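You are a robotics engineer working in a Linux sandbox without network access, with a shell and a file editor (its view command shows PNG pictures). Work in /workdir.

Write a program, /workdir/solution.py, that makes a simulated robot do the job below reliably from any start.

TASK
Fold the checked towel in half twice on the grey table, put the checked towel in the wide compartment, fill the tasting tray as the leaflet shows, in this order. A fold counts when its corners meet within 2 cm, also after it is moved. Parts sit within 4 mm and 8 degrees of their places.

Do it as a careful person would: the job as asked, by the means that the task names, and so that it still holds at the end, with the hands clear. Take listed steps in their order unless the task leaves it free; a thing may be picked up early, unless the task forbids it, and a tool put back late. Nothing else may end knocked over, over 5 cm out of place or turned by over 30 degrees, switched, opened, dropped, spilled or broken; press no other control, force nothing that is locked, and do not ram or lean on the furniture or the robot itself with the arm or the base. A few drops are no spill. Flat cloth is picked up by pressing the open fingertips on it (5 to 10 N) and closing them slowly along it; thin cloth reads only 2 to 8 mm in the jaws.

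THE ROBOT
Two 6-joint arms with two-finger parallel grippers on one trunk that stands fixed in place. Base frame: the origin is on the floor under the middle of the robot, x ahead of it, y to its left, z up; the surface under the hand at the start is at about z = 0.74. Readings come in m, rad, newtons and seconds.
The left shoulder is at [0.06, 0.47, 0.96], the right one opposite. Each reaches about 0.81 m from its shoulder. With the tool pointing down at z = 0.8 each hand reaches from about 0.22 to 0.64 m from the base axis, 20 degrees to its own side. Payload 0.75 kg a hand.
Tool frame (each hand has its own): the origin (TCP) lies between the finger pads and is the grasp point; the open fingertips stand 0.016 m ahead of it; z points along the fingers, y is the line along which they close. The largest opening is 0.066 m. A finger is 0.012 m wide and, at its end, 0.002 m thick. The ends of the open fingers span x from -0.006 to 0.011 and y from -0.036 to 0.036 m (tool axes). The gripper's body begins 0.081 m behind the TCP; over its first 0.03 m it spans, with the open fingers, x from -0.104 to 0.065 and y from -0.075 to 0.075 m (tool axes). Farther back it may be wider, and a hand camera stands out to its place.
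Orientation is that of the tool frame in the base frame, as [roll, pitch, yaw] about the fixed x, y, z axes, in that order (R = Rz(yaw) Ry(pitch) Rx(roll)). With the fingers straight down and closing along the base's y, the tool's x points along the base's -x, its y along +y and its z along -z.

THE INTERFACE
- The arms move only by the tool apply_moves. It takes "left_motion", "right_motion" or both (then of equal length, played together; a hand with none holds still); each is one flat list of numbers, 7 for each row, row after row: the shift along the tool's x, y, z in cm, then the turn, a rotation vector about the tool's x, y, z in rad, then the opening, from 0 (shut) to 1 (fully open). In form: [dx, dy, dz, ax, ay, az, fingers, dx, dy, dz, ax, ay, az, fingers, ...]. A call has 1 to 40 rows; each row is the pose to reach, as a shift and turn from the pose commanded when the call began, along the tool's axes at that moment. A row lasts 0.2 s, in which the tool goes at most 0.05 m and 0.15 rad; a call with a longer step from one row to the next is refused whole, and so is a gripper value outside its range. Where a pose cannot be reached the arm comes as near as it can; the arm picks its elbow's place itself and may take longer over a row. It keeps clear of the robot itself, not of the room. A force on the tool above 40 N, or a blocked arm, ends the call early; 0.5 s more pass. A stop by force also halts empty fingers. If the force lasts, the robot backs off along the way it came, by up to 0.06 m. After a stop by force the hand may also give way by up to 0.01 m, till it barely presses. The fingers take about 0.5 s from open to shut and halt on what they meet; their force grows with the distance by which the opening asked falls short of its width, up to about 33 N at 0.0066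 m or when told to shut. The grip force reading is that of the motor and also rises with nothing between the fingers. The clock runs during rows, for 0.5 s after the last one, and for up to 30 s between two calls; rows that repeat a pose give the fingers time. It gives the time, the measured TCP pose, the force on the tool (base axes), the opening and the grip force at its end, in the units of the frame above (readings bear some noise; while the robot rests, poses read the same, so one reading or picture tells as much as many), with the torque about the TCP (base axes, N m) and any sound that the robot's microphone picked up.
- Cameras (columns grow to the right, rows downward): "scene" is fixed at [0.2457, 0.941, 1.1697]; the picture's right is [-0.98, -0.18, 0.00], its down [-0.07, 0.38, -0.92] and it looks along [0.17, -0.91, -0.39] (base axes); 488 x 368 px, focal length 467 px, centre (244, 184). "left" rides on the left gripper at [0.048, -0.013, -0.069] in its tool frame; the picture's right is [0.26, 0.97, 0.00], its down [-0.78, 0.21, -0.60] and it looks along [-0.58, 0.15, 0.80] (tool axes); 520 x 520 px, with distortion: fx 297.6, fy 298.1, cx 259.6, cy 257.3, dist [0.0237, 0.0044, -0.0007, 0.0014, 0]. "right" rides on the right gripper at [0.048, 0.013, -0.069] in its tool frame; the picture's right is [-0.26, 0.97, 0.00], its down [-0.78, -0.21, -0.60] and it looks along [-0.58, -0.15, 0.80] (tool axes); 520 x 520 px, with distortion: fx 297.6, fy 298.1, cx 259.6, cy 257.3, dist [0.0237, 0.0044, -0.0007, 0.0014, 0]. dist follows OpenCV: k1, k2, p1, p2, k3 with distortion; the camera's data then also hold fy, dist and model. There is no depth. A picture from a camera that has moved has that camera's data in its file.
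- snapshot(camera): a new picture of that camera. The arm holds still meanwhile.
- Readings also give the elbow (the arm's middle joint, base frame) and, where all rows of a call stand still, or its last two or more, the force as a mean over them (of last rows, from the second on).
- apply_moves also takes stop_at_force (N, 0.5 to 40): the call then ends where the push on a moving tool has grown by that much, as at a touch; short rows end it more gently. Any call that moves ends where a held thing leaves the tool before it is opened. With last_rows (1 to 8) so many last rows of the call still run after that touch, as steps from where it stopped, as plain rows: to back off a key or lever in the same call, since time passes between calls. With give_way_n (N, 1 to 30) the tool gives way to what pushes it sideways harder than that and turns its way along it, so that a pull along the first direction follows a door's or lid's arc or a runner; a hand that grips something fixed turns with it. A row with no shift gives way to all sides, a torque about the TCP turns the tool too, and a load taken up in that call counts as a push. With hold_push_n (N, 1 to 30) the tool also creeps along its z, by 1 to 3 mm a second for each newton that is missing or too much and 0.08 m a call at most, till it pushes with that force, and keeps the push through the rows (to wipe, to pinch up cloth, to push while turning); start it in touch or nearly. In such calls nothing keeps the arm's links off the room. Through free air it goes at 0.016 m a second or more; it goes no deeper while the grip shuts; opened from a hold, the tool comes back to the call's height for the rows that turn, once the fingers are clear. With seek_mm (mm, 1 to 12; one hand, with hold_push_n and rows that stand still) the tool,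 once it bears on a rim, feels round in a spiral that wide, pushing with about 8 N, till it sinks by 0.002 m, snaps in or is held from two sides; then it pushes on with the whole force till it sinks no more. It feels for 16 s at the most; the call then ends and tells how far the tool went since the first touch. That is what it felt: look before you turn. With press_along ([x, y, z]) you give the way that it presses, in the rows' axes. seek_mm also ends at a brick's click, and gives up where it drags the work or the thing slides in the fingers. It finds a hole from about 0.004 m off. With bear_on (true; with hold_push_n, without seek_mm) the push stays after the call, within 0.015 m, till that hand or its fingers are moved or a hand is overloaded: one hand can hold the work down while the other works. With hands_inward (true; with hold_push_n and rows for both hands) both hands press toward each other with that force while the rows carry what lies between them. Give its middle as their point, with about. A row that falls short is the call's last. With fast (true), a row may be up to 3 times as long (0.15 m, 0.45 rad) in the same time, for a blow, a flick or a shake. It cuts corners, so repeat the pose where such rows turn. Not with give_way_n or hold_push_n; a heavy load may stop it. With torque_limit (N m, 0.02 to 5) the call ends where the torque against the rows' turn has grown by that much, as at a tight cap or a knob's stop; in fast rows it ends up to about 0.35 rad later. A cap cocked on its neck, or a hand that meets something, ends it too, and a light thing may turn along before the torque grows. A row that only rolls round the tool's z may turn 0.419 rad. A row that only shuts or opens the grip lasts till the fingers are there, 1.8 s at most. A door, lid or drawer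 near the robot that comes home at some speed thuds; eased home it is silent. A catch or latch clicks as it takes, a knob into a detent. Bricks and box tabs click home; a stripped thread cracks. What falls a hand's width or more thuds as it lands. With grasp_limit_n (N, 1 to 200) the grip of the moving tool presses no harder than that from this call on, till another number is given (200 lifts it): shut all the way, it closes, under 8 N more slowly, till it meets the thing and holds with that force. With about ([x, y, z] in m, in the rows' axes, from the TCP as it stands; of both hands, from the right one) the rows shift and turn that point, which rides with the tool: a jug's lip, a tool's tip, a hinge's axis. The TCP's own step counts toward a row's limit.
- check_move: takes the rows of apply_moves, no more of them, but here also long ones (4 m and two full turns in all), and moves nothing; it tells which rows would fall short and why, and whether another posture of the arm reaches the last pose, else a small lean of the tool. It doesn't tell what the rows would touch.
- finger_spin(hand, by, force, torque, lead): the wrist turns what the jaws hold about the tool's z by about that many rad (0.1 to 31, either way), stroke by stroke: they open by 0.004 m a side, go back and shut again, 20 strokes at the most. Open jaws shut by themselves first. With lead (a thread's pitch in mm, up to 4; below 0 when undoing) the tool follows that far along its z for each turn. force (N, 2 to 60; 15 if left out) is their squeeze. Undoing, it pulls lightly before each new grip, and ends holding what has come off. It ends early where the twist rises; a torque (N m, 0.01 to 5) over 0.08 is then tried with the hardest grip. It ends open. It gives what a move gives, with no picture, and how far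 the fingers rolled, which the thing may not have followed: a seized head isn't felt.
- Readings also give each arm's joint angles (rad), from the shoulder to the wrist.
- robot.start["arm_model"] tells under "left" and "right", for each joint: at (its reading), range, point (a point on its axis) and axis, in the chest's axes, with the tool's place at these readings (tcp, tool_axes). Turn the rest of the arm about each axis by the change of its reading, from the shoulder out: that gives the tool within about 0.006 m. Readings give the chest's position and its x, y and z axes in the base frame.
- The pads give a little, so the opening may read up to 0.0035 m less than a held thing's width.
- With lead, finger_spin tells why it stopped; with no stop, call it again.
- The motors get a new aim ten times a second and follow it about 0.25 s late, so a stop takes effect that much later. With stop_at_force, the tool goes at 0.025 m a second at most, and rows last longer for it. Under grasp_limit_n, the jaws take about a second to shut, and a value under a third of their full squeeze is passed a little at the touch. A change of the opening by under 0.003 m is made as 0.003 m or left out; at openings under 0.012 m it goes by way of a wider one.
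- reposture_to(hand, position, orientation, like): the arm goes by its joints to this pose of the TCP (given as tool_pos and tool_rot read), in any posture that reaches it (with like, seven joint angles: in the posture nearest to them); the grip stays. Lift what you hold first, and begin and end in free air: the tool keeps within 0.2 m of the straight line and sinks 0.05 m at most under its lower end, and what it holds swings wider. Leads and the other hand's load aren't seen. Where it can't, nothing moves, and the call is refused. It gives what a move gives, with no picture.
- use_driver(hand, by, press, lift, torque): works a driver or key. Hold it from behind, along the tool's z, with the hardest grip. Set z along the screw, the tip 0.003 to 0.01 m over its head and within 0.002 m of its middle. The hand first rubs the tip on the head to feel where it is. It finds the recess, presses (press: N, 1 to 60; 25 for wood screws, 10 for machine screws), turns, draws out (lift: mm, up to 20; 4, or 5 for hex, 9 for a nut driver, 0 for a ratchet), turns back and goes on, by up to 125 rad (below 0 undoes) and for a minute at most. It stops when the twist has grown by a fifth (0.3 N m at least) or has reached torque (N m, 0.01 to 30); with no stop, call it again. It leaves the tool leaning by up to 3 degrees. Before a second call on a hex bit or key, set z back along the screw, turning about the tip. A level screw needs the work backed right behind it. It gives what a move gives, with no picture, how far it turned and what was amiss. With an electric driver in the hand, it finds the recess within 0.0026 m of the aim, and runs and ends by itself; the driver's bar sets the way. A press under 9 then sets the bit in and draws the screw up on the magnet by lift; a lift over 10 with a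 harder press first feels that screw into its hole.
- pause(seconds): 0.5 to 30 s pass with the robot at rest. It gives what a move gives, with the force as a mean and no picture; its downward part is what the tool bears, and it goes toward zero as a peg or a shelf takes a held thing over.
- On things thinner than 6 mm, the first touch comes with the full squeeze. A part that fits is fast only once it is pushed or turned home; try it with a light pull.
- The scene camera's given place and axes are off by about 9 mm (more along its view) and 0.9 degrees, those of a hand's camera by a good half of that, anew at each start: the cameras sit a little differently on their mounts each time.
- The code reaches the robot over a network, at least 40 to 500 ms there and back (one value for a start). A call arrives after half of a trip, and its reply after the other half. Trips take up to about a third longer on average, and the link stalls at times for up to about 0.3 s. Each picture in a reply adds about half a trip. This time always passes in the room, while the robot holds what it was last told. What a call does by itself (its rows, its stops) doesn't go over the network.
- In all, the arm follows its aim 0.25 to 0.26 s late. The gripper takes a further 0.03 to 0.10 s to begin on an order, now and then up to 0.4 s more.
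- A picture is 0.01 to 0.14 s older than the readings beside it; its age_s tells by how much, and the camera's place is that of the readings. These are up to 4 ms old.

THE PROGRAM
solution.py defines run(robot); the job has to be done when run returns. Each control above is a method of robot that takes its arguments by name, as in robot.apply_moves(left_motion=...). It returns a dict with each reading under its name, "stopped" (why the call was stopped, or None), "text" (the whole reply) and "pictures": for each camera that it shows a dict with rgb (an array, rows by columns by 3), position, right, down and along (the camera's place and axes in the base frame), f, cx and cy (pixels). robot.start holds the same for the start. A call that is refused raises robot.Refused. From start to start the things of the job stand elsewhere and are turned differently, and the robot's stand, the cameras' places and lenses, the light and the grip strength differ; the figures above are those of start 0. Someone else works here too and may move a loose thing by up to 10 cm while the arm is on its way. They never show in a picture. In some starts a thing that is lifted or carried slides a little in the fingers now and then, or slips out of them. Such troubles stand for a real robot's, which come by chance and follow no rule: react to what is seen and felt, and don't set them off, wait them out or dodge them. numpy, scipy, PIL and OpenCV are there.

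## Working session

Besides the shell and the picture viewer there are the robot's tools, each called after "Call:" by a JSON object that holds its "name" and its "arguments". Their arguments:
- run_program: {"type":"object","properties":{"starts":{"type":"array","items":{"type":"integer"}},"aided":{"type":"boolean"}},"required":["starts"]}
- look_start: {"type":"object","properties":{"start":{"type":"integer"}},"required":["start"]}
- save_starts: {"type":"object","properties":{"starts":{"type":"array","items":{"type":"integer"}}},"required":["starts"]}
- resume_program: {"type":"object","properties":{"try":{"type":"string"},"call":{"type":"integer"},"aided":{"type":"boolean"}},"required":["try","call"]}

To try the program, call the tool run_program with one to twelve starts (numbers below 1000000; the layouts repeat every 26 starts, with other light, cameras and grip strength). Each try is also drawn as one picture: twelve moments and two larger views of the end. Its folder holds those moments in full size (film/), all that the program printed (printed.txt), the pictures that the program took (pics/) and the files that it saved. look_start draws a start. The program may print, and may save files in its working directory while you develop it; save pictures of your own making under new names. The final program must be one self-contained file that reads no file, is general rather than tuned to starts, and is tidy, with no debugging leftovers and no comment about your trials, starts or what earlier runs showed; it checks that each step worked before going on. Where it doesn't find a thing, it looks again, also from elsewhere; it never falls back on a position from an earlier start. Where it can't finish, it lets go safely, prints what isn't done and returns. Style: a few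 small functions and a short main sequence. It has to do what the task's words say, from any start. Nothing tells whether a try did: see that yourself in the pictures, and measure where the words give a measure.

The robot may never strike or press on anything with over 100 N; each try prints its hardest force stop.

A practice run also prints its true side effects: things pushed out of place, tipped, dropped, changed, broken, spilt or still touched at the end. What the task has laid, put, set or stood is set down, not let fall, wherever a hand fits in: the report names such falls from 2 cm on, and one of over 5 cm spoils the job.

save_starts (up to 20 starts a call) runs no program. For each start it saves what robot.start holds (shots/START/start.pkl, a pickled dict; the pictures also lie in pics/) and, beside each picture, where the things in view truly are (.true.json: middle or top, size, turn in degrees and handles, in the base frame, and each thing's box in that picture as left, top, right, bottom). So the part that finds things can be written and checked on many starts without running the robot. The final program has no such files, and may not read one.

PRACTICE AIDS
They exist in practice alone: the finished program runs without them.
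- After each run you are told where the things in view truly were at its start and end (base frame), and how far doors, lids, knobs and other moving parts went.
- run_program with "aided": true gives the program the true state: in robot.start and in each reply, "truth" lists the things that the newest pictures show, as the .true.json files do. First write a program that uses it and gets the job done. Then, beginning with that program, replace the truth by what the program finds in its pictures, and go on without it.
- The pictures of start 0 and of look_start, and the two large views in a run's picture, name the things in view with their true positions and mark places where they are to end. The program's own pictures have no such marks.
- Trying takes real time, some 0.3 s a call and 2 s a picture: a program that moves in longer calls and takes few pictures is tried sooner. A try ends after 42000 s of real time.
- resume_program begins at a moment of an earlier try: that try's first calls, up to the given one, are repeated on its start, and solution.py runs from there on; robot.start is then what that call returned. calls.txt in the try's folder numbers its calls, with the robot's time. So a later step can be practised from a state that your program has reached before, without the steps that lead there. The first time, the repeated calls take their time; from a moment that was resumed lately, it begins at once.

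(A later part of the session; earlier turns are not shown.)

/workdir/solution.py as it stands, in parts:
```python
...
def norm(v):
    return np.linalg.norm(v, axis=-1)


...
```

Call:
{"name": "run_program", "arguments": {"starts": [64,65,66,67,68,69,70,71,72,73,74,75]}}

```text
start 64: the program ran to its end; ended at 546 s after 350 calls; force stops 0; side effects: none; picture: runs/039_start64/film.png
truly, at the start (base frame, m): checked towel middle [0.43, 0.017, 0.741], its own corners [[0.268, -0.185, 0.741], [0.569, -0.193, 0.741], [0.585, 0.209, 0.741], [0.284, 0.217, 0.742]], 100% lying open; grey table top [0.585, -0.05, 0.74], turned -90.0 degrees; wide compartment top [0.41, -0.396, 0.748], turned -90.0 degrees; honey pot middle [0.705, 0.286, 0.77], turned -153.0 degrees; honey dipper middle [0.655, 0.168, 0.803], turned -121.0 degrees; pot lid middle [0.473, 0.356, 0.753], turned 59.0 degrees; pale honey jar middle [0.351, 0.438, 0.765], turned 7.0 degrees; amber honey jar middle [0.562, 0.395, 0.765], turned -128.0 degrees; dark honey jar middle [0.337, 0.318, 0.765], turned -52.0 degrees; dipper stand middle [0.655, 0.168, 0.755], turned -121.0 degrees; tasting tray middle [0.41, -0.355, 0.755], turned -90.0 degrees
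truly, at the end (base frame, m): checked towel middle [0.4, -0.394, 0.754], its own corners [[0.314, -0.32, 0.754], [0.307, -0.313, 0.751], [0.305, -0.318, 0.75], [0.312, -0.322, 0.749]], 26% lying open; grey table top [0.585, -0.05, 0.74], turned -90.0 degrees; wide compartment top [0.41, -0.396, 0.748], turned -90.0 degrees; honey pot middle [0.515, -0.256, 0.778], turned -34.0 degrees; honey dipper middle [0.516, -0.256, 0.81], turned 77.0 degrees; pot lid middle [0.516, -0.255, 0.814], turned -45.0 degrees; pale honey jar middle [0.451, -0.255, 0.773], turned -86.0 degrees; amber honey jar middle [0.384, -0.255, 0.773], turned 125.0 degrees; dark honey jar middle [0.319, -0.255, 0.773], turned -136.0 degrees; tasting tray middle [0.41, -0.355, 0.755], turned -90.0 degrees; dipper stand middle [0.654, 0.169, 0.755], turned -120.0 degrees; tray leaflet middle [0.756, -0.189, 0.873], turned -91.0 degrees

start 65: the program ran to its end; ended at 456 s after 276 calls; force stops 0; side effects: none; picture: runs/039_start65/film.png
truly, at the start (base frame, m): checked towel middle [0.456, 0.018, 0.741], its own corners [[0.299, -0.188, 0.741], [0.6, -0.189, 0.741], [0.606, 0.214, 0.741], [0.305, 0.215, 0.742]], 100% lying open; grey table top [0.635, -0.05, 0.74], turned -90.0 degrees; wide compartment top [0.46, -0.396, 0.748], turned -90.0 degrees; honey pot middle [0.667, 0.388, 0.77], turned -155.0 degrees; honey dipper middle [0.64, 0.294, 0.803], turned -81.0 degrees; pot lid middle [0.325, 0.292, 0.753], turned 178.0 degrees; pale honey jar middle [0.531, 0.342, 0.765], turned -159.0 degrees; amber honey jar middle [0.325, 0.473, 0.765], turned 145.0 degrees; dark honey jar middle [0.371, 0.39, 0.765], turned -33.0 degrees; dipper stand middle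 [0.64, 0.294, 0.755], turned -81.0 degrees; tasting tray middle [0.46, -0.355, 0.755], turned -90.0 degrees
truly, at the end (base frame, m): checked towel middle [0.45, -0.395, 0.757], its own corners [[0.345, -0.346, 0.753], [0.342, -0.331, 0.749], [0.339, -0.345, 0.749], [0.36, -0.331, 0.749]], 25% lying open; grey table top [0.635, -0.05, 0.74], turned -90.0 degrees; wide compartment top [0.46, -0.396, 0.748], turned -90.0 degrees; honey pot middle [0.566, -0.255, 0.778], turned 104.0 degrees; honey dipper middle [0.565, -0.255, 0.81], turned 79.0 degrees; pot lid middle [0.566, -0.255, 0.814], turned 117.0 degrees; pale honey jar middle [0.501, -0.255, 0.773], turned 107.0 degrees; amber honey jar middle [0.436, -0.255, 0.773], turned 36.0 degrees; dark honey jar middle [0.368, -0.256, 0.773], turned -127.0 degrees; tasting tray middle [0.46, -0.355, 0.755], turned -90.0 degrees; dipper stand middle [0.641, 0.294, 0.755], turned -81.0 degrees

start 66: the program ran to its end; ended at 572 s after 286 calls; force stops 0; side effects: none; picture: runs/039_start66/film.png
truly, at the start (base frame, m): checked towel middle [0.47, 0.031, 0.741], its own corners [[0.312, -0.174, 0.741], [0.613, -0.177, 0.741], [0.622, 0.226, 0.741], [0.32, 0.229, 0.742]], 100% lying open; grey table top [0.635, -0.05, 0.74], turned -90.0 degrees; wide compartment top [0.46, -0.396, 0.748], turned -90.0 degrees; honey pot middle [0.54, 0.411, 0.77], turned -63.0 degrees; honey dipper middle [0.665, 0.265, 0.803], turned -111.0 degrees; pot lid middle [0.509, 0.293, 0.753], turned -160.0 degrees; pale honey jar middle [0.422, 0.379, 0.765], turned 94.0 degrees; amber honey jar middle [0.396, 0.294, 0.765], turned 83.0 degrees; dark honey jar middle [0.737, 0.388, 0.765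], turned -138.0 degrees; tasting tray middle [0.46, -0.355, 0.755], turned -90.0 degrees; folded teal t-shirt middle [0.49, 1.047, 0.771], turned -89.0 degrees; folded teal t-shirt middle [0.482, 1.05, 0.75], turned -91.0 degrees; tray leaflet middle [0.744, -0.179, 0.873], turned -88.0 degrees
truly, at the end (base frame, m): checked towel middle [0.454, -0.394, 0.754], its own corners [[0.369, -0.314, 0.754], [0.368, -0.308, 0.751], [0.362, -0.312, 0.751], [0.369, -0.316, 0.749]], 27% lying open; grey table top [0.635, -0.05, 0.74], turned -90.0 degrees; wide compartment top [0.46, -0.396, 0.748], turned -90.0 degrees; honey pot middle [0.566, -0.254, 0.778], turned -164.0 degrees; honey dipper middle [0.566, -0.253, 0.81], turned 87.0 degrees; pot lid middle [0.566, -0.254, 0.814], turned 113.0 degrees; pale honey jar middle [0.501, -0.254, 0.773], turned 0.0 degrees; amber honey jar middle [0.434, -0.256, 0.773], turned 2.0 degrees; dark honey jar middle [0.37, -0.255, 0.773], turned 122.0 degrees; tasting tray middle [0.46, -0.355, 0.755], turned -90.0 degrees; dipper stand middle [0.665, 0.266, 0.755], turned -111.0 degrees; tray leaflet middle [0.744, -0.179, 0.873], turned -88.0 degrees

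start 67: the program ran to its end; ended at 543 s after 287 calls; force stops 0; side effects: none; picture: runs/039_start67/film.png
truly, at the start (base frame, m): checked towel middle [0.42, 0.031, 0.741], its own corners [[0.262, -0.174, 0.741], [0.563, -0.177, 0.741], [0.572, 0.226, 0.741], [0.27, 0.229, 0.742]], 100% lying open; grey table top [0.585, -0.05, 0.74], turned -90.0 degrees; wide compartment top [0.41, -0.396, 0.748], turned -90.0 degrees; honey pot middle [0.497, 0.292, 0.77], turned 97.0 degrees; honey dipper middle [0.697, 0.149, 0.803], turned -92.0 degrees; pot lid middle [0.33, 0.325, 0.753], turned -164.0 degrees; pale honey jar middle [0.675, 0.376, 0.765], turned 8.0 degrees; amber honey jar middle [0.401, 0.475, 0.765], turned -90.0 degrees; dark honey jar middle [0.289, 0.435, 0.765], turned 162.0 degrees; tasting tray middle [0.41, -0.355, 0.755], turned -90.0 degrees; dipper stand middle [0.697, 0.149, 0.755], turned -92.0 degrees; tray leaflet middle [0.739, -0.207, 0.873], turned -92.0 degrees
truly, at the end (base frame, m): checked towel middle [0.405, -0.397, 0.754], its own corners [[0.309, -0.333, 0.755], [0.311, -0.321, 0.753], [0.309, -0.324, 0.749], [0.324, -0.315, 0.749]], 26% lying open; grey table top [0.585, -0.05, 0.74], turned -90.0 degrees; wide compartment top [0.41, -0.396, 0.748], turned -90.0 degrees; honey pot middle [0.516, -0.255, 0.778], turned 4.0 degrees; honey dipper middle [0.516, -0.254, 0.81], turned 130.0 degrees; pot lid middle [0.517, -0.254, 0.814], turned 112.0 degrees; pale honey jar middle [0.452, -0.255, 0.773], turned -99.0 degrees; amber honey jar middle [0.386, -0.255, 0.773], turned 154.0 degrees; dark honey jar middle [0.319, -0.256, 0.773], turned 57.0 degrees; tasting tray middle [0.41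, -0.355, 0.755], turned -90.0 degrees; tray leaflet middle [0.739, -0.207, 0.873], turned -92.0 degrees; dipper stand middle [0.698, 0.149, 0.755], turned -92.0 degrees

start 68: the program ran to its end; ended at 458 s after 293 calls; force stops 0; side effects: none; picture: runs/039_start68/film.png
truly, at the start (base frame, m): checked towel middle [0.42, 0.031, 0.741], its own corners [[0.262, -0.174, 0.741], [0.563, -0.177, 0.741], [0.572, 0.226, 0.741], [0.27, 0.229, 0.742]], 100% lying open; grey table top [0.585, -0.05, 0.74], turned -90.0 degrees; wide compartment top [0.41, -0.396, 0.748], turned -90.0 degrees; honey pot middle [0.335, 0.293, 0.77], turned -9.0 degrees; honey dipper middle [0.671, 0.173, 0.803], turned -52.0 degrees; pot lid middle [0.465, 0.32, 0.753], turned -61.0 degrees; pale honey jar middle [0.679, 0.458, 0.765], turned -27.0 degrees; amber honey jar middle [0.389, 0.493, 0.765], turned 122.0 degrees; dark honey jar middle [0.316, 0.402, 0.765], turned 35.0 degrees; tasting tray middle [0.41, -0.355, 0.755], turned -90.0 degrees
truly, at the end (base frame, m): checked towel middle [0.405, -0.399, 0.755], its own corners [[0.317, -0.32, 0.754], [0.315, -0.32, 0.751], [0.307, -0.329, 0.75], [0.312, -0.333, 0.749]], 25% lying open; grey table top [0.585, -0.05, 0.74], turned -90.0 degrees; wide compartment top [0.41, -0.396, 0.748], turned -90.0 degrees; honey pot middle [0.515, -0.256, 0.778], turned -90.0 degrees; honey dipper middle [0.515, -0.256, 0.81], turned 165.0 degrees; pot lid middle [0.516, -0.255, 0.814], turned -158.0 degrees; pale honey jar middle [0.451, -0.254, 0.773], turned -140.0 degrees; amber honey jar middle [0.385, -0.257, 0.773], turned 9.0 degrees; dark honey jar middle [0.319, -0.255, 0.773], turned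 -63.0 degrees; tasting tray middle [0.41, -0.355, 0.755], turned -90.0 degrees; dipper stand middle [0.671, 0.173, 0.755], turned -52.0 degrees; tray leaflet middle [0.746, -0.19, 0.873], turned -79.0 degrees

start 69: the program ran to its end; ended at 618 s after 314 calls; force stops 0; side effects: none; picture: runs/039_start69/film.png
truly, at the start (base frame, m): checked towel middle [0.484, -0.037, 0.741], its own corners [[0.326, -0.243, 0.741], [0.628, -0.244, 0.741], [0.635, 0.158, 0.741], [0.334, 0.16, 0.742]], 100% lying open; grey table top [0.635, -0.1, 0.74], turned -90.0 degrees; wide compartment top [0.46, -0.446, 0.748], turned -90.0 degrees; honey pot middle [0.521, 0.413, 0.77], turned -81.0 degrees; honey dipper middle [0.683, 0.183, 0.803], turned -72.0 degrees; pot lid middle [0.527, 0.272, 0.753], turned -164.0 degrees; pale honey jar middle [0.408, 0.313, 0.765], turned 177.0 degrees; amber honey jar middle [0.334, 0.268, 0.765], turned 162.0 degrees; dark honey jar middle [0.689, 0.263, 0.765], turned -5.0 degrees; dipper stand middle [0.683, 0.183, 0.755], turned -72.0 degrees; tasting tray middle [0.46, -0.405, 0.755], turned -90.0 degrees
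truly, at the end (base frame, m): checked towel middle [0.45, -0.445, 0.754], its own corners [[0.364, -0.371, 0.754], [0.361, -0.364, 0.751], [0.355, -0.37, 0.75], [0.363, -0.369, 0.749]], 25% lying open; grey table top [0.635, -0.1, 0.74], turned -90.0 degrees; wide compartment top [0.46, -0.446, 0.748], turned -90.0 degrees; honey pot middle [0.566, -0.307, 0.778], turned 171.0 degrees; honey dipper middle [0.567, -0.307, 0.81], turned 112.0 degrees; pot lid middle [0.567, -0.306, 0.814], turned 111.0 degrees; pale honey jar middle [0.5, -0.305, 0.773], turned 41.0 degrees; amber honey jar middle [0.434, -0.306, 0.773], turned 94.0 degrees; dark honey jar middle [0.369, -0.305, 0.773], turned -80.0 degrees; tasting tray middle [0.46, -0.405, 0.755], turned -90.0 degrees; dipper stand middle [0.684, 0.183, 0.755], turned -71.0 degrees; tray leaflet middle [0.813, -0.201, 0.873], turned -70.0 degrees

start 70: the program ran to its end; ended at 549 s after 294 calls; force stops 0; side effects: none; picture: runs/039_start70/film.png
truly, at the start (base frame, m): checked towel middle [0.445, 0.019, 0.741], its own corners [[0.281, -0.182, 0.741], [0.583, -0.192, 0.741], [0.602, 0.21, 0.741], [0.301, 0.221, 0.742]], 100% lying open; grey table top [0.585, -0.05, 0.74], turned -90.0 degrees; wide compartment top [0.41, -0.396, 0.748], turned -90.0 degrees; honey pot middle [0.296, 0.362, 0.77], turned -23.0 degrees; honey dipper middle [0.609, 0.303, 0.803], turned -108.0 degrees; pot lid middle [0.59, 0.459, 0.753], turned 155.0 degrees; pale honey jar middle [0.423, 0.276, 0.765], turned -40.0 degrees; amber honey jar middle [0.504, 0.294, 0.765], turned -130.0 degrees; dark honey jar middle [0.449, 0.38, 0.765], turned -4.0 degrees; tasting tray middle [0.41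, -0.355, 0.755], turned -90.0 degrees; dipper stand middle [0.609, 0.303, 0.755], turned -108.0 degrees; tray leaflet middle [0.739, -0.115, 0.873], turned -84.0 degrees
truly, at the end (base frame, m): checked towel middle [0.408, -0.396, 0.754], its own corners [[0.317, -0.322, 0.754], [0.317, -0.314, 0.751], [0.314, -0.32, 0.75], [0.32, -0.325, 0.749]], 26% lying open; grey table top [0.585, -0.05, 0.74], turned -90.0 degrees; wide compartment top [0.41, -0.396, 0.748], turned -90.0 degrees; honey pot middle [0.516, -0.255, 0.778], turned -114.0 degrees; honey dipper middle [0.517, -0.255, 0.81], turned 133.0 degrees; pot lid middle [0.517, -0.255, 0.814], turned 42.0 degrees; pale honey jar middle [0.45, -0.254, 0.773], turned -130.0 degrees; amber honey jar middle [0.386, -0.255, 0.773], turned 137.0 degrees; dark honey jar middle [0.319, -0.255, 0.773], turned -104.0 degrees; tasting tray middle [0.41, -0.355, 0.755], turned -90.0 degrees; dipper stand middle [0.61, 0.304, 0.755], turned -108.0 degrees; tray leaflet middle [0.739, -0.115, 0.873], turned -84.0 degrees

start 71: the program ran to its end; ended at 430 s after 280 calls; force stops 0; side effects: none; picture: runs/039_start71/film.png
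truly, at the start (base frame, m): checked towel middle [0.503, 0.022, 0.741], its own corners [[0.34, -0.179, 0.741], [0.641, -0.189, 0.741], [0.659, 0.213, 0.741], [0.358, 0.223, 0.742]], 100% lying open; grey table top [0.685, -0.05, 0.74], turned -90.0 degrees; wide compartment top [0.51, -0.396, 0.748], turned -90.0 degrees; honey pot middle [0.368, 0.444, 0.77], turned -122.0 degrees; honey dipper middle [0.713, 0.193, 0.803], turned -105.0 degrees; pot lid middle [0.697, 0.387, 0.753], turned -136.0 degrees; pale honey jar middle [0.473, 0.426, 0.765], turned 177.0 degrees; amber honey jar middle [0.375, 0.267, 0.765], turned 135.0 degrees; dark honey jar middle [0.473, 0.287, 0.765], turned 29.0 degrees; dipper stand middle [0.713, 0.193, 0.755], turned -105.0 degrees; tasting tray middle [0.51, -0.355, 0.755], turned -90.0 degrees
truly, at the end (base frame, m): checked towel middle [0.505, -0.396, 0.754], its own corners [[0.412, -0.322, 0.753], [0.415, -0.314, 0.75], [0.412, -0.322, 0.749], [0.421, -0.32, 0.749]], 26% lying open; grey table top [0.685, -0.05, 0.74], turned -90.0 degrees; wide compartment top [0.51, -0.396, 0.748], turned -90.0 degrees; honey pot middle [0.616, -0.255, 0.778], turned 134.0 degrees; honey dipper middle [0.617, -0.255, 0.81], turned 112.0 degrees; pot lid middle [0.616, -0.255, 0.814], turned 123.0 degrees; pale honey jar middle [0.551, -0.257, 0.773], turned 76.0 degrees; amber honey jar middle [0.485, -0.256, 0.773], turned 60.0 degrees; dark honey jar middle [0.419, -0.256, 0.773], turned -54.0 degrees; tasting tray middle [0.51, -0.355, 0.755], turned -90.0 degrees; dipper stand middle [0.712, 0.193, 0.755], turned -104.0 degrees

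start 72: the program ran to its end; ended at 511 s after 316 calls; force stops 0; side effects: none; picture: runs/039_start72/film.png
truly, at the start (base frame, m): checked towel middle [0.447, 0.02, 0.741], its own corners [[0.3, -0.193, 0.741], [0.601, -0.18, 0.741], [0.588, 0.223, 0.741], [0.287, 0.209, 0.742]], 100% lying open; grey table top [0.585, -0.05, 0.74], turned -90.0 degrees; wide compartment top [0.41, -0.396, 0.748], turned -90.0 degrees; honey pot middle [0.726, 0.385, 0.77], turned -169.0 degrees; honey dipper middle [0.573, 0.295, 0.803], turned -95.0 degrees; pot lid middle [0.527, 0.444, 0.753], turned 7.0 degrees; pale honey jar middle [0.353, 0.395, 0.765], turned -54.0 degrees; amber honey jar middle [0.529, 0.364, 0.765], turned 175.0 degrees; dark honey jar middle [0.398, 0.282, 0.765], turned 155.0 degrees; folded teal t-shirt middle [0.44, 1.047, 0.771], turned -89.0 degrees; folded teal t-shirt middle [0.432, 1.05, 0.75], turned -91.0 degrees; tasting tray middle [0.41, -0.355, 0.755], turned -90.0 degrees
truly, at the end (base frame, m): checked towel middle [0.406, -0.393, 0.755], its own corners [[0.322, -0.317, 0.754], [0.318, -0.312, 0.751], [0.315, -0.314, 0.751], [0.319, -0.319, 0.749]], 26% lying open; grey table top [0.585, -0.05, 0.74], turned -90.0 degrees; wide compartment top [0.41, -0.396, 0.748], turned -90.0 degrees; honey pot middle [0.516, -0.256, 0.778], turned 99.0 degrees; honey dipper middle [0.517, -0.255, 0.81], turned 69.0 degrees; pot lid middle [0.517, -0.255, 0.814], turned -100.0 degrees; pale honey jar middle [0.451, -0.254, 0.773], turned -137.0 degrees; amber honey jar middle [0.386, -0.254, 0.773], turned 75.0 degrees; dark honey jar middle [0.318, -0.256, 0.773], turned 72.0 degrees; tasting tray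 middle [0.41, -0.355, 0.755], turned -90.0 degrees; dipper stand middle [0.574, 0.295, 0.755], turned -95.0 degrees; tray leaflet middle [0.741, -0.126, 0.873], turned -77.0 degrees

start 73: the program ran to its end; ended at 450 s after 293 calls; force stops 0; side effects: none; picture: runs/039_start73/film.png
truly, at the start (base frame, m): checked towel middle [0.488, 0.016, 0.741], its own corners [[0.332, -0.191, 0.741], [0.634, -0.19, 0.741], [0.637, 0.213, 0.741], [0.336, 0.212, 0.742]], 100% lying open; grey table top [0.635, -0.05, 0.74], turned -90.0 degrees; wide compartment top [0.46, -0.396, 0.748], turned -90.0 degrees; honey pot middle [0.498, 0.334, 0.77], turned -106.0 degrees; honey dipper middle [0.666, 0.155, 0.803], turned -90.0 degrees; pot lid middle [0.505, 0.437, 0.753], turned -142.0 degrees; pale honey jar middle [0.311, 0.408, 0.765], turned -96.0 degrees; amber honey jar middle [0.394, 0.298, 0.765], turned 17.0 degrees; dark honey jar middle [0.414, 0.485, 0.765], turned -13.0 degrees; dipper stand middle [0.666, 0.155, 0.755], turned -90.0 degrees; tasting tray middle [0.46, -0.355, 0.755], turned -90.0 degrees
truly, at the end (base frame, m): checked towel middle [0.456, -0.397, 0.754], its own corners [[0.367, -0.326, 0.754], [0.365, -0.315, 0.751], [0.361, -0.32, 0.751], [0.368, -0.325, 0.749]], 27% lying open; grey table top [0.635, -0.05, 0.74], turned -90.0 degrees; wide compartment top [0.46, -0.396, 0.748], turned -90.0 degrees; honey pot middle [0.566, -0.256, 0.778], turned 161.0 degrees; honey dipper middle [0.566, -0.257, 0.81], turned 124.0 degrees; pot lid middle [0.567, -0.256, 0.814], turned 113.0 degrees; pale honey jar middle [0.501, -0.256, 0.773], turned 170.0 degrees; amber honey jar middle [0.436, -0.256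, 0.773], turned -64.0 degrees; dark honey jar middle [0.371, -0.255, 0.773], turned -122.0 degrees; tasting tray middle [0.46, -0.355, 0.755], turned -90.0 degrees; dipper stand middle [0.666, 0.155, 0.755], turned -90.0 degrees

start 74: the program ran to its end; ended at 529 s after 284 calls; force stops 0; side effects: none; picture: runs/039_start74/film.png
truly, at the start (base frame, m): checked towel middle [0.449, 0.027, 0.741], its own corners [[0.291, -0.178, 0.741], [0.593, -0.18, 0.741], [0.6, 0.222, 0.741], [0.299, 0.224, 0.742]], 100% lying open; grey table top [0.585, -0.05, 0.74], turned -90.0 degrees; wide compartment top [0.41, -0.396, 0.748], turned -90.0 degrees; honey pot middle [0.571, 0.44, 0.77], turned -158.0 degrees; honey dipper middle [0.546, 0.279, 0.803], turned -129.0 degrees; pot lid middle [0.343, 0.496, 0.753], turned -29.0 degrees; pale honey jar middle [0.446, 0.304, 0.765], turned 145.0 degrees; amber honey jar middle [0.28, 0.29, 0.765], turned -104.0 degrees; dark honey jar middle [0.463, 0.44, 0.765], turned 158.0 degrees; tasting tray middle [0.41, -0.355, 0.755], turned -90.0 degrees; folded teal t-shirt middle [0.44, 1.047, 0.771], turned -89.0 degrees; tray leaflet middle [0.743, -0.077, 0.873], turned -85.0 degrees; folded teal t-shirt middle [0.432, 1.05, 0.75], turned -91.0 degrees
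truly, at the end (base frame, m): checked towel middle [0.404, -0.4, 0.754], its own corners [[0.315, -0.324, 0.754], [0.316, -0.315, 0.751], [0.309, -0.322, 0.75], [0.314, -0.328, 0.749]], 27% lying open; grey table top [0.585, -0.05, 0.74], turned -90.0 degrees; wide compartment top [0.41, -0.396, 0.748], turned -90.0 degrees; honey pot middle [0.517, -0.254, 0.778], turned 88.0 degrees; honey dipper middle [0.517, -0.253, 0.81], turned 128.0 degrees; pot lid middle [0.519, -0.255, 0.814], turned -152.0 degrees; pale honey jar middle [0.452, -0.254, 0.773], turned 54.0 degrees; amber honey jar middle [0.385, -0.256, 0.773], turned -179.0 degrees; dark honey jar middle [0.319, -0.254, 0.773], turned 47.0 degrees; tasting tray middle [0.41, -0.355, 0.755], turned -90.0 degrees; dipper stand middle [0.546, 0.279, 0.755], turned -129.0 degrees; tray leaflet middle [0.743, -0.077, 0.873], turned -85.0 degrees

start 75: the program ran to its end; ended at 561 s after 315 calls; force stops 0; side effects: none; picture: runs/039_start75/film.png
truly, at the start (base frame, m): checked towel middle [0.453, 0.015, 0.741], its own corners [[0.293, -0.189, 0.741], [0.595, -0.194, 0.741], [0.606, 0.209, 0.741], [0.305, 0.214, 0.742]], 100% lying open; grey table top [0.585, -0.05, 0.74], turned -90.0 degrees; wide compartment top [0.41, -0.396, 0.748], turned -90.0 degrees; honey pot middle [0.395, 0.306, 0.77], turned 70.0 degrees; honey dipper middle [0.638, 0.308, 0.803], turned -99.0 degrees; pot lid middle [0.519, 0.385, 0.753], turned -43.0 degrees; pale honey jar middle [0.682, 0.172, 0.765], turned 170.0 degrees; amber honey jar middle [0.512, 0.279, 0.765], turned -84.0 degrees; dark honey jar middle [0.285, 0.299, 0.765], turned 34.0 degrees; tasting tray middle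 [0.41, -0.355, 0.755], turned -90.0 degrees; folded teal t-shirt middle [0.44, 1.047, 0.771], turned -89.0 degrees; folded teal t-shirt middle [0.432, 1.05, 0.75], turned -91.0 degrees
truly, at the end (base frame, m): checked towel middle [0.409, -0.396, 0.755], its own corners [[0.315, -0.325, 0.754], [0.317, -0.316, 0.751], [0.315, -0.322, 0.75], [0.325, -0.318, 0.749]], 25% lying open; grey table top [0.585, -0.05, 0.74], turned -90.0 degrees; wide compartment top [0.41, -0.396, 0.748], turned -90.0 degrees; honey pot middle [0.515, -0.254, 0.778], turned -20.0 degrees; honey dipper middle [0.515, -0.255, 0.81], turned 79.0 degrees; pot lid middle [0.516, -0.254, 0.814], turned -155.0 degrees; pale honey jar middle [0.451, -0.257, 0.773], turned 81.0 degrees; amber honey jar middle [0.384, -0.255, 0.773], turned -175.0 degrees; dark honey jar middle [0.319, -0.255, 0.773], turned -42.0 degrees; tasting tray middle [0.41, -0.355, 0.755], turned -90.0 degrees; dipper stand middle [0.64, 0.307, 0.755], turned -99.0 degrees; tray leaflet middle [0.779, -0.118, 0.873], turned -71.0 degrees
```

```bash
cd /workdir && cp solution.py dev/final_039.py && cat > dev/gaps.py <<'E'
import numpy as np, itertools
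C={64:[[0.314, -0.32, 0.754], [0.307, -0.313, 0.751], [0.305, -0.318, 0.75], [0.312, -0.322, 0.749]],
65:[[0.345, -0.346, 0.753], [0.342, -0.331, 0.749], [0.339, -0.345, 0.749], [0.36, -0.331, 0.749]],
66:[[0.369, -0.314, 0.754], [0.368, -0.308, 0.751], [0.362, -0.312, 0.751], [0.369, -0.316, 0.749]],
67:[[0.309, -0.333, 0.755], [0.311, -0.321, 0.753], [0.309, -0.324, 0.749], [0.324, -0.315, 0.749]],
68:[[0.317, -0.32, 0.754], [0.315, -0.32, 0.751], [0.307, -0.329, 0.75], [0.312, -0.333, 0.749]],
69:[[0.364, -0.371, 0.754], [0.361, -0.364, 0.751], [0.355, -0.37, 0.75], [0.363, -0.369, 0.749]],
70:[[0.317, -0.322, 0.754], [0.317, -0.314, 0.751], [0.314, -0.32, 0.75], [0.32, -0.325, 0.749]],
71:[[0.412, -0.322, 0.753], [0.415, -0.314, 0.75], [0.412, -0.322, 0.749], [0.421, -0.32, 0.749]],
72:[[0.322, -0.317, 0.754], [0.318, -0.312, 0.751], [0.315, -0.314, 0.751], [0.319, -0.319, 0.749]],
73:[[0.367, -0.326, 0.754], [0.365, -0.315, 0.751], [0.361, -0.32, 0.751], [0.368, -0.325, 0.749]],
74:[[0.315, -0.324, 0.754], [0.316, -0.315, 0.751], [0.309, -0.322, 0.75], [0.314, -0.328, 0.749]],
75:[[0.315, -0.325, 0.754], [0.317, -0.316, 0.751], [0.315, -0.322, 0.75], [0.325, -0.318, 0.749]]}
for s,c in C.items():
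    c=np.array(c)*1000
    print(s, round(max(np.linalg.norm(a-b) for a,b in itertools.combinations(c,2)),1), [(c[i]-c[2])[:2].round().tolist() for i in (0,1,3)])
E
python3 dev/gaps.py; for s in 64 65 66 67 68 69 70 71 72 73 74 75; do echo "== $s: $(cat runs/039_start$s/printed.txt | head -5)"; done; ls runs/039_start65
```

```text
64 10.5 [[9.0, -2.0], [2.0, 5.0], [7.0, -4.0]]
65 25.2 [[6.0, -1.0], [3.0, 14.0], [21.0, 14.0]]
66 8.3 [[7.0, -2.0], [6.0, 4.0], [7.0, -4.0]]
67 24.2 [[0.0, -9.0], [2.0, 3.0], [15.0, 9.0]]
68 14.8 [[10.0, 9.0], [8.0, 9.0], [5.0, -4.0]]
69 9.9 [[9.0, -1.0], [6.0, 6.0], [8.0, 1.0]]
70 11.6 [[3.0, -2.0], [3.0, 6.0], [6.0, -5.0]]
71 10.0 [[0.0, 0.0], [3.0, 8.0], [9.0, 2.0]]
72 8.2 [[7.0, -3.0], [3.0, 2.0], [4.0, -5.0]]
73 11.6 [[6.0, -6.0], [4.0, 5.0], [7.0, -5.0]]
74 13.3 [[6.0, -2.0], [7.0, 7.0], [5.0, -6.0]]
75 13.2 [[0.0, -3.0], [2.0, 6.0], [10.0, 4.0]]
== 64: 
== 65: 
== 66: 
== 67: 
== 68: 
== 69: 
== 70: 
== 71: 
== 72: 
== 73: 
== 74: 
== 75: 
calls.txt
film
film.png
pics
printed.txt
solution.py
```

View /workdir/runs/039_start65/film.png

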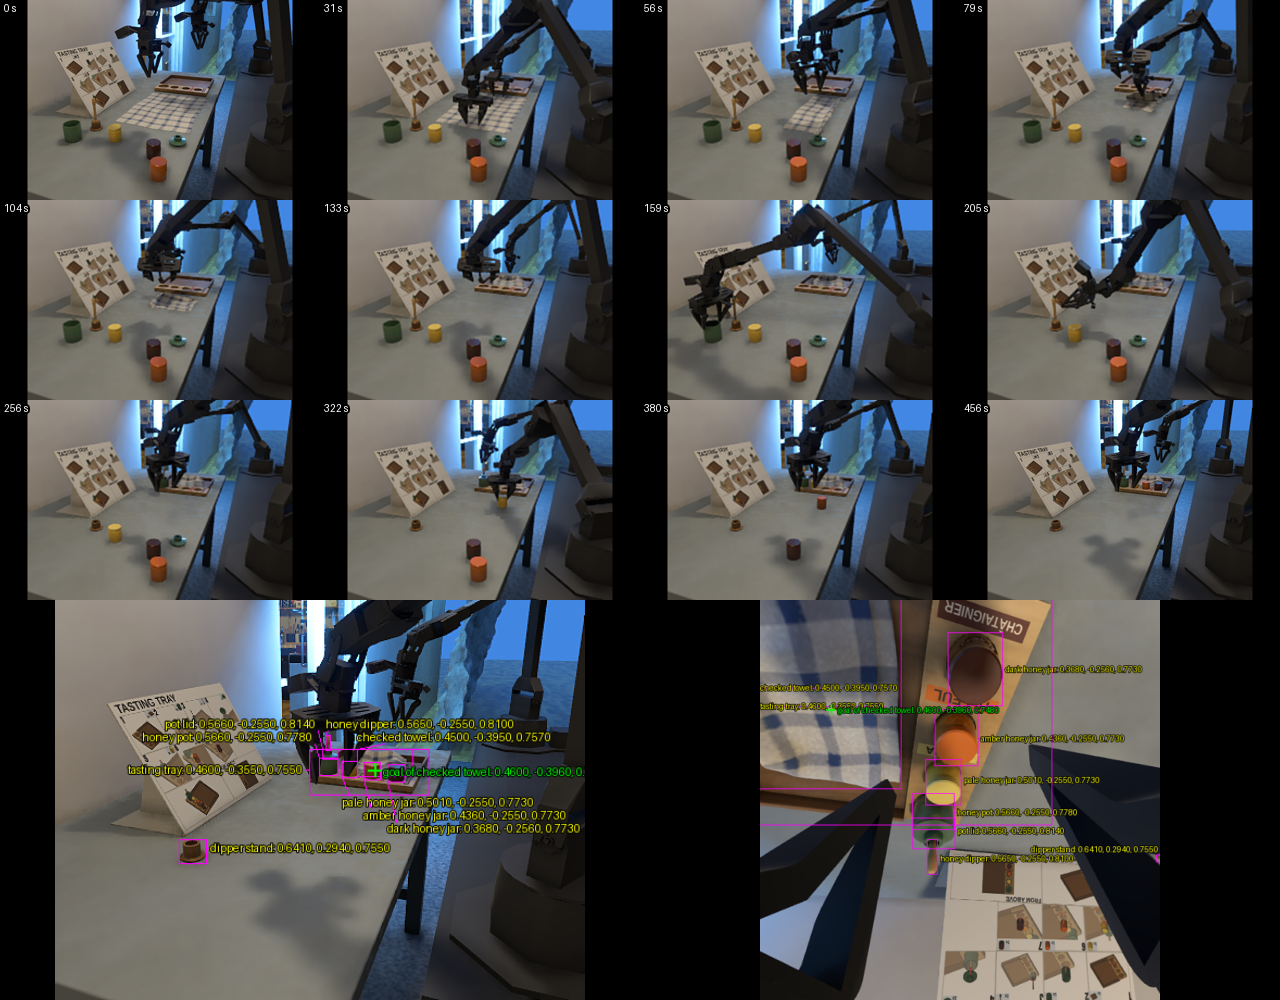

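```bash
cd /workdir; ls runs/039_start65/pics | grep png | head -40; sed -n 1,125p runs/039_start65/calls.txt | cut -c1-170
```

```text
000_left.png
000_right.png
000_scene.png
002_left.png
003_right.png
005_left.png
006_right.png
009_left.png
010_right.png
012_left.png
013_right.png
016_left.png
017_right.png
019_left.png
020_right.png
036_left.png
037_right.png
047_left.png
056_right.png
058_right.png
068_right.png
071_right.png
087_right.png
089_right.png
092_left.png
094_left.png
096_left.png
098_left.png
102_left.png
105_left.png
117_right.png
119_right.png
124_right.png
127_right.png
135_right.png
138_left.png
140_left.png
146_left.png
148_right.png
150_right.png
1 1.6 s apply_moves
2 1.8 s snapshot
3 2.0 s snapshot
4 4.3 s apply_moves
5 4.4 s snapshot
6 4.6 s snapshot
7 7.6 s apply_moves
8 7.7 s snapshot
9 7.9 s snapshot
10 11.1 s apply_moves
11 11.3 s snapshot
12 11.5 s snapshot
13 13.7 s apply_moves
14 13.8 s snapshot
15 14.0 s snapshot
16 16.8 s apply_moves
17 16.9 s snapshot
18 17.1 s snapshot
19 25.7 s apply_moves
20 27.0 s apply_moves
21 29.4 s apply_moves
22 31.2 s apply_moves
23 40.2 s apply_moves
24 42.1 s apply_moves
25 50.6 s apply_moves
26 51.8 s apply_moves
27 53.5 s apply_moves
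28 56.3 s apply_moves
29 56.5 s snapshot
30 56.7 s snapshot
31 60.1 s apply_moves
32 61.1 s apply_moves
33 63.0 s apply_moves
34 64.8 s apply_moves
35 68.7 s apply_moves
36 73.8 s apply_moves
37 73.9 s snapshot
38 75.3 s apply_moves
39 79.3 s apply_moves
40 81.0 s apply_moves
41 83.7 s apply_moves
42 85.0 s apply_moves
43 86.6 s apply_moves
44 86.7 s snapshot
45 88.0 s apply_moves
46 88.2 s snapshot
47 89.7 s apply_moves
48 91.4 s apply_moves
49 93.6 s apply_moves
50 95.1 s apply_moves
51 98.9 s apply_moves
52 100.3 s apply_moves
53 104.1 s apply_moves
54 104.2 s snapshot
55 105.6 s apply_moves
56 105.7 s snapshot
57 107.8 s apply_moves
58 108.9 s apply_moves
59 110.7 s apply_moves
60 112.5 s apply_moves
61 116.4 s apply_moves
62 117.8 s apply_moves
63 122.7 s apply_moves
64 125.4 s apply_moves
65 131.6 s apply_moves
66 133.2 s apply_moves
67 134.9 s apply_moves
68 135.0 s snapshot
69 136.3 s apply_moves
70 136.5 s snapshot
71 142.2 s apply_moves
72 142.4 s snapshot
73 144.7 s apply_moves
74 144.8 s snapshot
75 147.2 s apply_moves
76 147.3 s snapshot
77 149.7 s apply_moves
78 149.8 s snapshot
79 153.2 s apply_moves
80 156.8 s apply_moves
81 157.0 s snapshot
82 158.6 s apply_moves
83 158.7 s snapshot
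84 160.1 s apply_moves
85 161.7 s apply_moves
86 162.9 s apply_moves
87 168.6 s apply_moves
88 170.1 s apply_moves
89 171.5 s apply_moves
90 172.9 s apply_moves
91 176.2 s apply_moves
92 179.8 s apply_moves
93 179.9 s snapshot
94 181.4 s apply_moves
95 181.6 s snapshot
96 182.9 s apply_moves
97 184.6 s apply_moves
98 185.8 s apply_moves
99 188.7 s apply_moves
100 188.8 s snapshot
101 190.7 s apply_moves
102 190.8 s snapshot
103 192.0 s apply_moves
104 193.0 s apply_moves
105 194.1 s apply_moves
106 195.7 s apply_moves
107 196.9 s apply_moves
108 198.2 s apply_moves
109 199.8 s apply_moves
110 200.0 s snapshot
111 205.0 s apply_moves
112 205.1 s snapshot
113 206.9 s apply_moves
114 207.0 s snapshot
115 208.4 s apply_moves
116 210.7 s apply_moves
117 212.3 s apply_moves
118 217.5 s apply_moves
119 217.7 s snapshot
120 222.1 s apply_moves
121 222.2 s snapshot
122 223.6 s apply_moves
123 223.8 s snapshot
124 225.1 s apply_moves
125 227.5 s apply_moves
```

```bash
cd /workdir/dev && cat parts/p5b_cloth.py; cat mont.py
```

```text
# ---------------------------------------------------------------- handling cloth

# Places on the table are complex numbers x + iy here, and so are directions.
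CLOSING = np.linspace(1, 0, 15)           # a pinch shuts in these steps


def over(spot, height):
    return at_height(spot, TABLE + height)


def degrees(way):
    return float(np.angle(way, deg=True))


def leaned(lean):
    """The turn that leans an upright hand by abs(lean) degrees in the direction of `lean`."""
    return turn(np.radians(np.cross(UP, at_height(complex(lean), 0))))


def top_pinch(spot, heading, opening):
    """Poses and openings that pinch up the top layer at a spot."""
    return [pose(aim(0, heading), over(spot, 0.001), TIP)] * len(CLOSING), opening * CLOSING


def edge_pinch(edge, out, heights, overlap=0.047):
    """Poses and openings that take all layers at an edge which faces `out`.

    The outer finger slides along the table. The inner one pins the cloth `overlap` inside the edge; it stands at the
    first of the two `heights` until the cloth has buckled, and then eases up to the second.
    """
    path = []
    for width in CLOSING * JAWS:
        high = np.interp(width, [0.033, overlap], heights[::-1])
        roll = np.arcsin(min(high / max(width, 1e-6), np.sin(np.radians(15))))
        outer = edge + out * (width * np.cos(roll) - overlap)
        rot = leaned(out * np.degrees(roll)) @ aim(0, degrees(out * 1j))
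        path.append(pose(rot, over(outer, 0.0005), TIP + [0, np.sign(rot[:, 1] @ at_height(out, 0)) * width / 2, 0]))
    return path, CLOSING


def braced(arm, goal):
    """The pose leaned outwards by as much as the wrist gives when the fingers press on the table."""
    tips = place(goal, TIP)
    return pose(leaned(0.92 * np.exp(1j * np.angle(flat(tips - arm.points[1])))) @ goal[:3, :3], tips, TIP)


def press(arms, rows, force, paths=None, **options):
    down = [round(float(v), 3) for v in -arms[0].goal[2, :3]]
    rub({arm: [arm.opening] * rows for arm in arms}, paths, hold_push_n=force, press_along=down, **options)


def pinch(plans, force):
    """Press the open fingertips on the cloth and shut them along it. Gives the poses in which the hands hold it."""
    paths = {arm: [braced(arm, goal) for goal in path] for arm, (path, _) in plans.items()}
    move({arm: shifted(path[0], 0.022 * UP) for arm, path in paths.items()},
         {arm: openings[0] for arm, (_, openings) in plans.items()}, within=0.002)
    move({arm: path[0] for arm, path in paths.items()}, step=0.005, free=False)
    press(list(plans), 6, force)
    trace("pressed", *[arm.tip - place(path[0], TIP) for arm, path in paths.items()])
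    if rub({arm: np.r_[openings[1:], 0, 0] for arm, (_, openings) in plans.items()},
           {arm: path[1:] for arm, path in paths.items()})["stopped"]:
        rub({arm: np.r_[np.linspace(arm.width / JAWS, 0, 4)[1:], 0, 0, 0] for arm in plans})
    trace("pinch", *[arm.tip - place(path[-1], TIP) for arm, path in paths.items()], [arm.width for arm in plans])
    return {arm: path[-1] for arm, (path, _) in plans.items()}


def as_held(grips):
    """The grips, moved to where the fingertips have got to; heights then count from the table as it was felt."""
    return {arm: shifted(grip, arm.tip - place(grip, TIP)) for arm, grip in grips.items()}


def holds_cloth(arms):
    return all(arm.width > 0.001 for arm in arms)


def middle_of(grips):
    return np.mean([flat(place(grip, TIP)) for grip in grips.values()])


def carry(grips, stations, step=0.012, give=-1):
    """Take the hands' middle through stations of place, height, turn and lean; they lean towards `give` to reach them."""
    paths = {arm: [arm.goal] for arm in grips}
    for spot, height, yaw, lean in stations:
        for more in range(0, 45, 2):
            frame = pose(leaned(lean + more * give) @ turn(np.radians(yaw) * UP), over(spot, height), over(middle_of(grips), 0))
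            if all(arm.reaches(frame @ grip) for arm, grip in grips.items()):
                break
        count = max(rows_needed(paths[arm][-1], frame @ grip, step) for arm, grip in grips.items())
        for arm, grip in grips.items():
            paths[arm] += between(paths[arm][-1], frame @ grip, count)
    if play({arm: path[1:] + path[-1:] for arm, path in paths.items()})["stopped"] or not holds_cloth(grips):
        raise Failed("the towel is not in the fingers")


def release(arms, opening):
    rub({arm: np.linspace(0, opening, 4)[1:] for arm in arms})
    move({arm: shifted(arm.goal, 0.05 * UP) for arm in arms}, step=0.015)


def hands_off(arms):
    """Open the hands that are down at the table, and draw them up."""
    low = [arm for arm in arms if arm.tip[2] < TABLE + 0.07]
    if low:
        move({arm: shifted(arm.tool, (TABLE + 0.011 - arm.tip[2]) * UP) for arm in low}, step=0.008)
        release(low, 0.45)


def slide(arm, path):
    """Press the open fingertips on the cloth and slide it along over the table."""
    move({arm: shifted(path[0], 0.04 * UP)}, {arm: 1})
    move({arm: path[0]}, step=0.006, free=False)
    press([arm], 4, 8)
    press([arm], len(path) - 1, 8, {arm: path[1:]})
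    move({arm: shifted(arm.tool, 0.04 * UP)}, step=0.015)


def shed(arm, way):
    """Let go while moving on, so that the rear finger strokes the held hem flat."""
    start, lean = place(arm.goal, TIP), np.degrees(np.arcsin(-arm.goal[:3, 2] @ at_height(way, 0)))
    path, shares = [], np.linspace(0, 1, 11)[1:]
    openings = 0.45 * np.minimum(1, 2 * shares)
    for t, opening in zip(shares, openings):
        for more in range(0, 40, 2):
            goal = pose(leaned(way * ((lean + 5) * (1 - t) ** 2 - 5 - more)) @ aim(0, degrees(way) - 90),
                        start + at_height(0.05 * t * way, -min(0.012 * t, 0.004)), TIP - [0, opening * JAWS / 2, 0])
            if arm.reaches(shifted(goal, at_height(0.005 * way, 0.01))):
                break
        path.append(goal)
    play({arm: path}, {arm: openings})
    move({arm: shifted(arm.goal, at_height(-0.004 * way, 0.035))}, step=0.02)


def gaze(arm, target, far, tilt, heading):
    """A pose from which the hand's camera looks at the target."""
    rot = aim(tilt, heading)
    return arm.nearest(pose(rot, target - far * rot @ [-np.sin(0.3), 0, np.cos(0.3)], arm.mount[:3, 3]))
import sys, cv2, numpy as np
def mont(files, out, cols, scale=1.0, labels=None):
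    ims=[cv2.imread(f) if isinstance(f,str) else f for f in files]
    ims=[cv2.resize(i,None,fx=scale,fy=scale,interpolation=cv2.INTER_AREA if scale<1 else cv2.INTER_CUBIC) for i in ims]
    h=max(i.shape[0] for i in ims); w=max(i.shape[1] for i in ims)
    rows=(len(ims)+cols-1)//cols
    M=np.zeros((rows*h,cols*w,3),np.uint8)
    for k,i in enumerate(ims):
        r,c=divmod(k,cols)
        M[r*h:r*h+i.shape[0],c*w:c*w+i.shape[1]]=i
        if labels: 
            cv2.putText(M,str(labels[k]),(c*w+4,r*h+16),0,0.5,(0,0,0),3)
            cv2.putText(M,str(labels[k]),(c*w+4,r*h+16),0,0.5,(0,255,255),1)
    cv2.imwrite(out,M)
if __name__=='__main__':
    out=sys.argv[1]; cols=int(sys.argv[2]); sc=float(sys.argv[3]); fs=sys.argv[4:]
    mont(fs,out,cols,sc,[f.split('/')[-3][-8:]+'/'+f.split('/')[-1][:-4] if f.count('/')>=2 else f for f in fs])
```

```bash
cd /workdir/runs && ls 039_start67/pics | grep png | sed -n 16,26p; python3 ../dev/mont.py ../dev/m.png 5 0.62 $(ls 039_start65/pics/*.png | sed -n '16,17p;18,24p' ) $(ls 039_start65/pics/*.png | sed -n '25p') $(ls 039_start67/pics/*.png | sed -n '16,25p')
```

```text
040_left.png
041_right.png
051_left.png
060_right.png
062_right.png
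073_right.png
075_right.png
092_right.png
094_right.png
097_left.png
099_left.png
```

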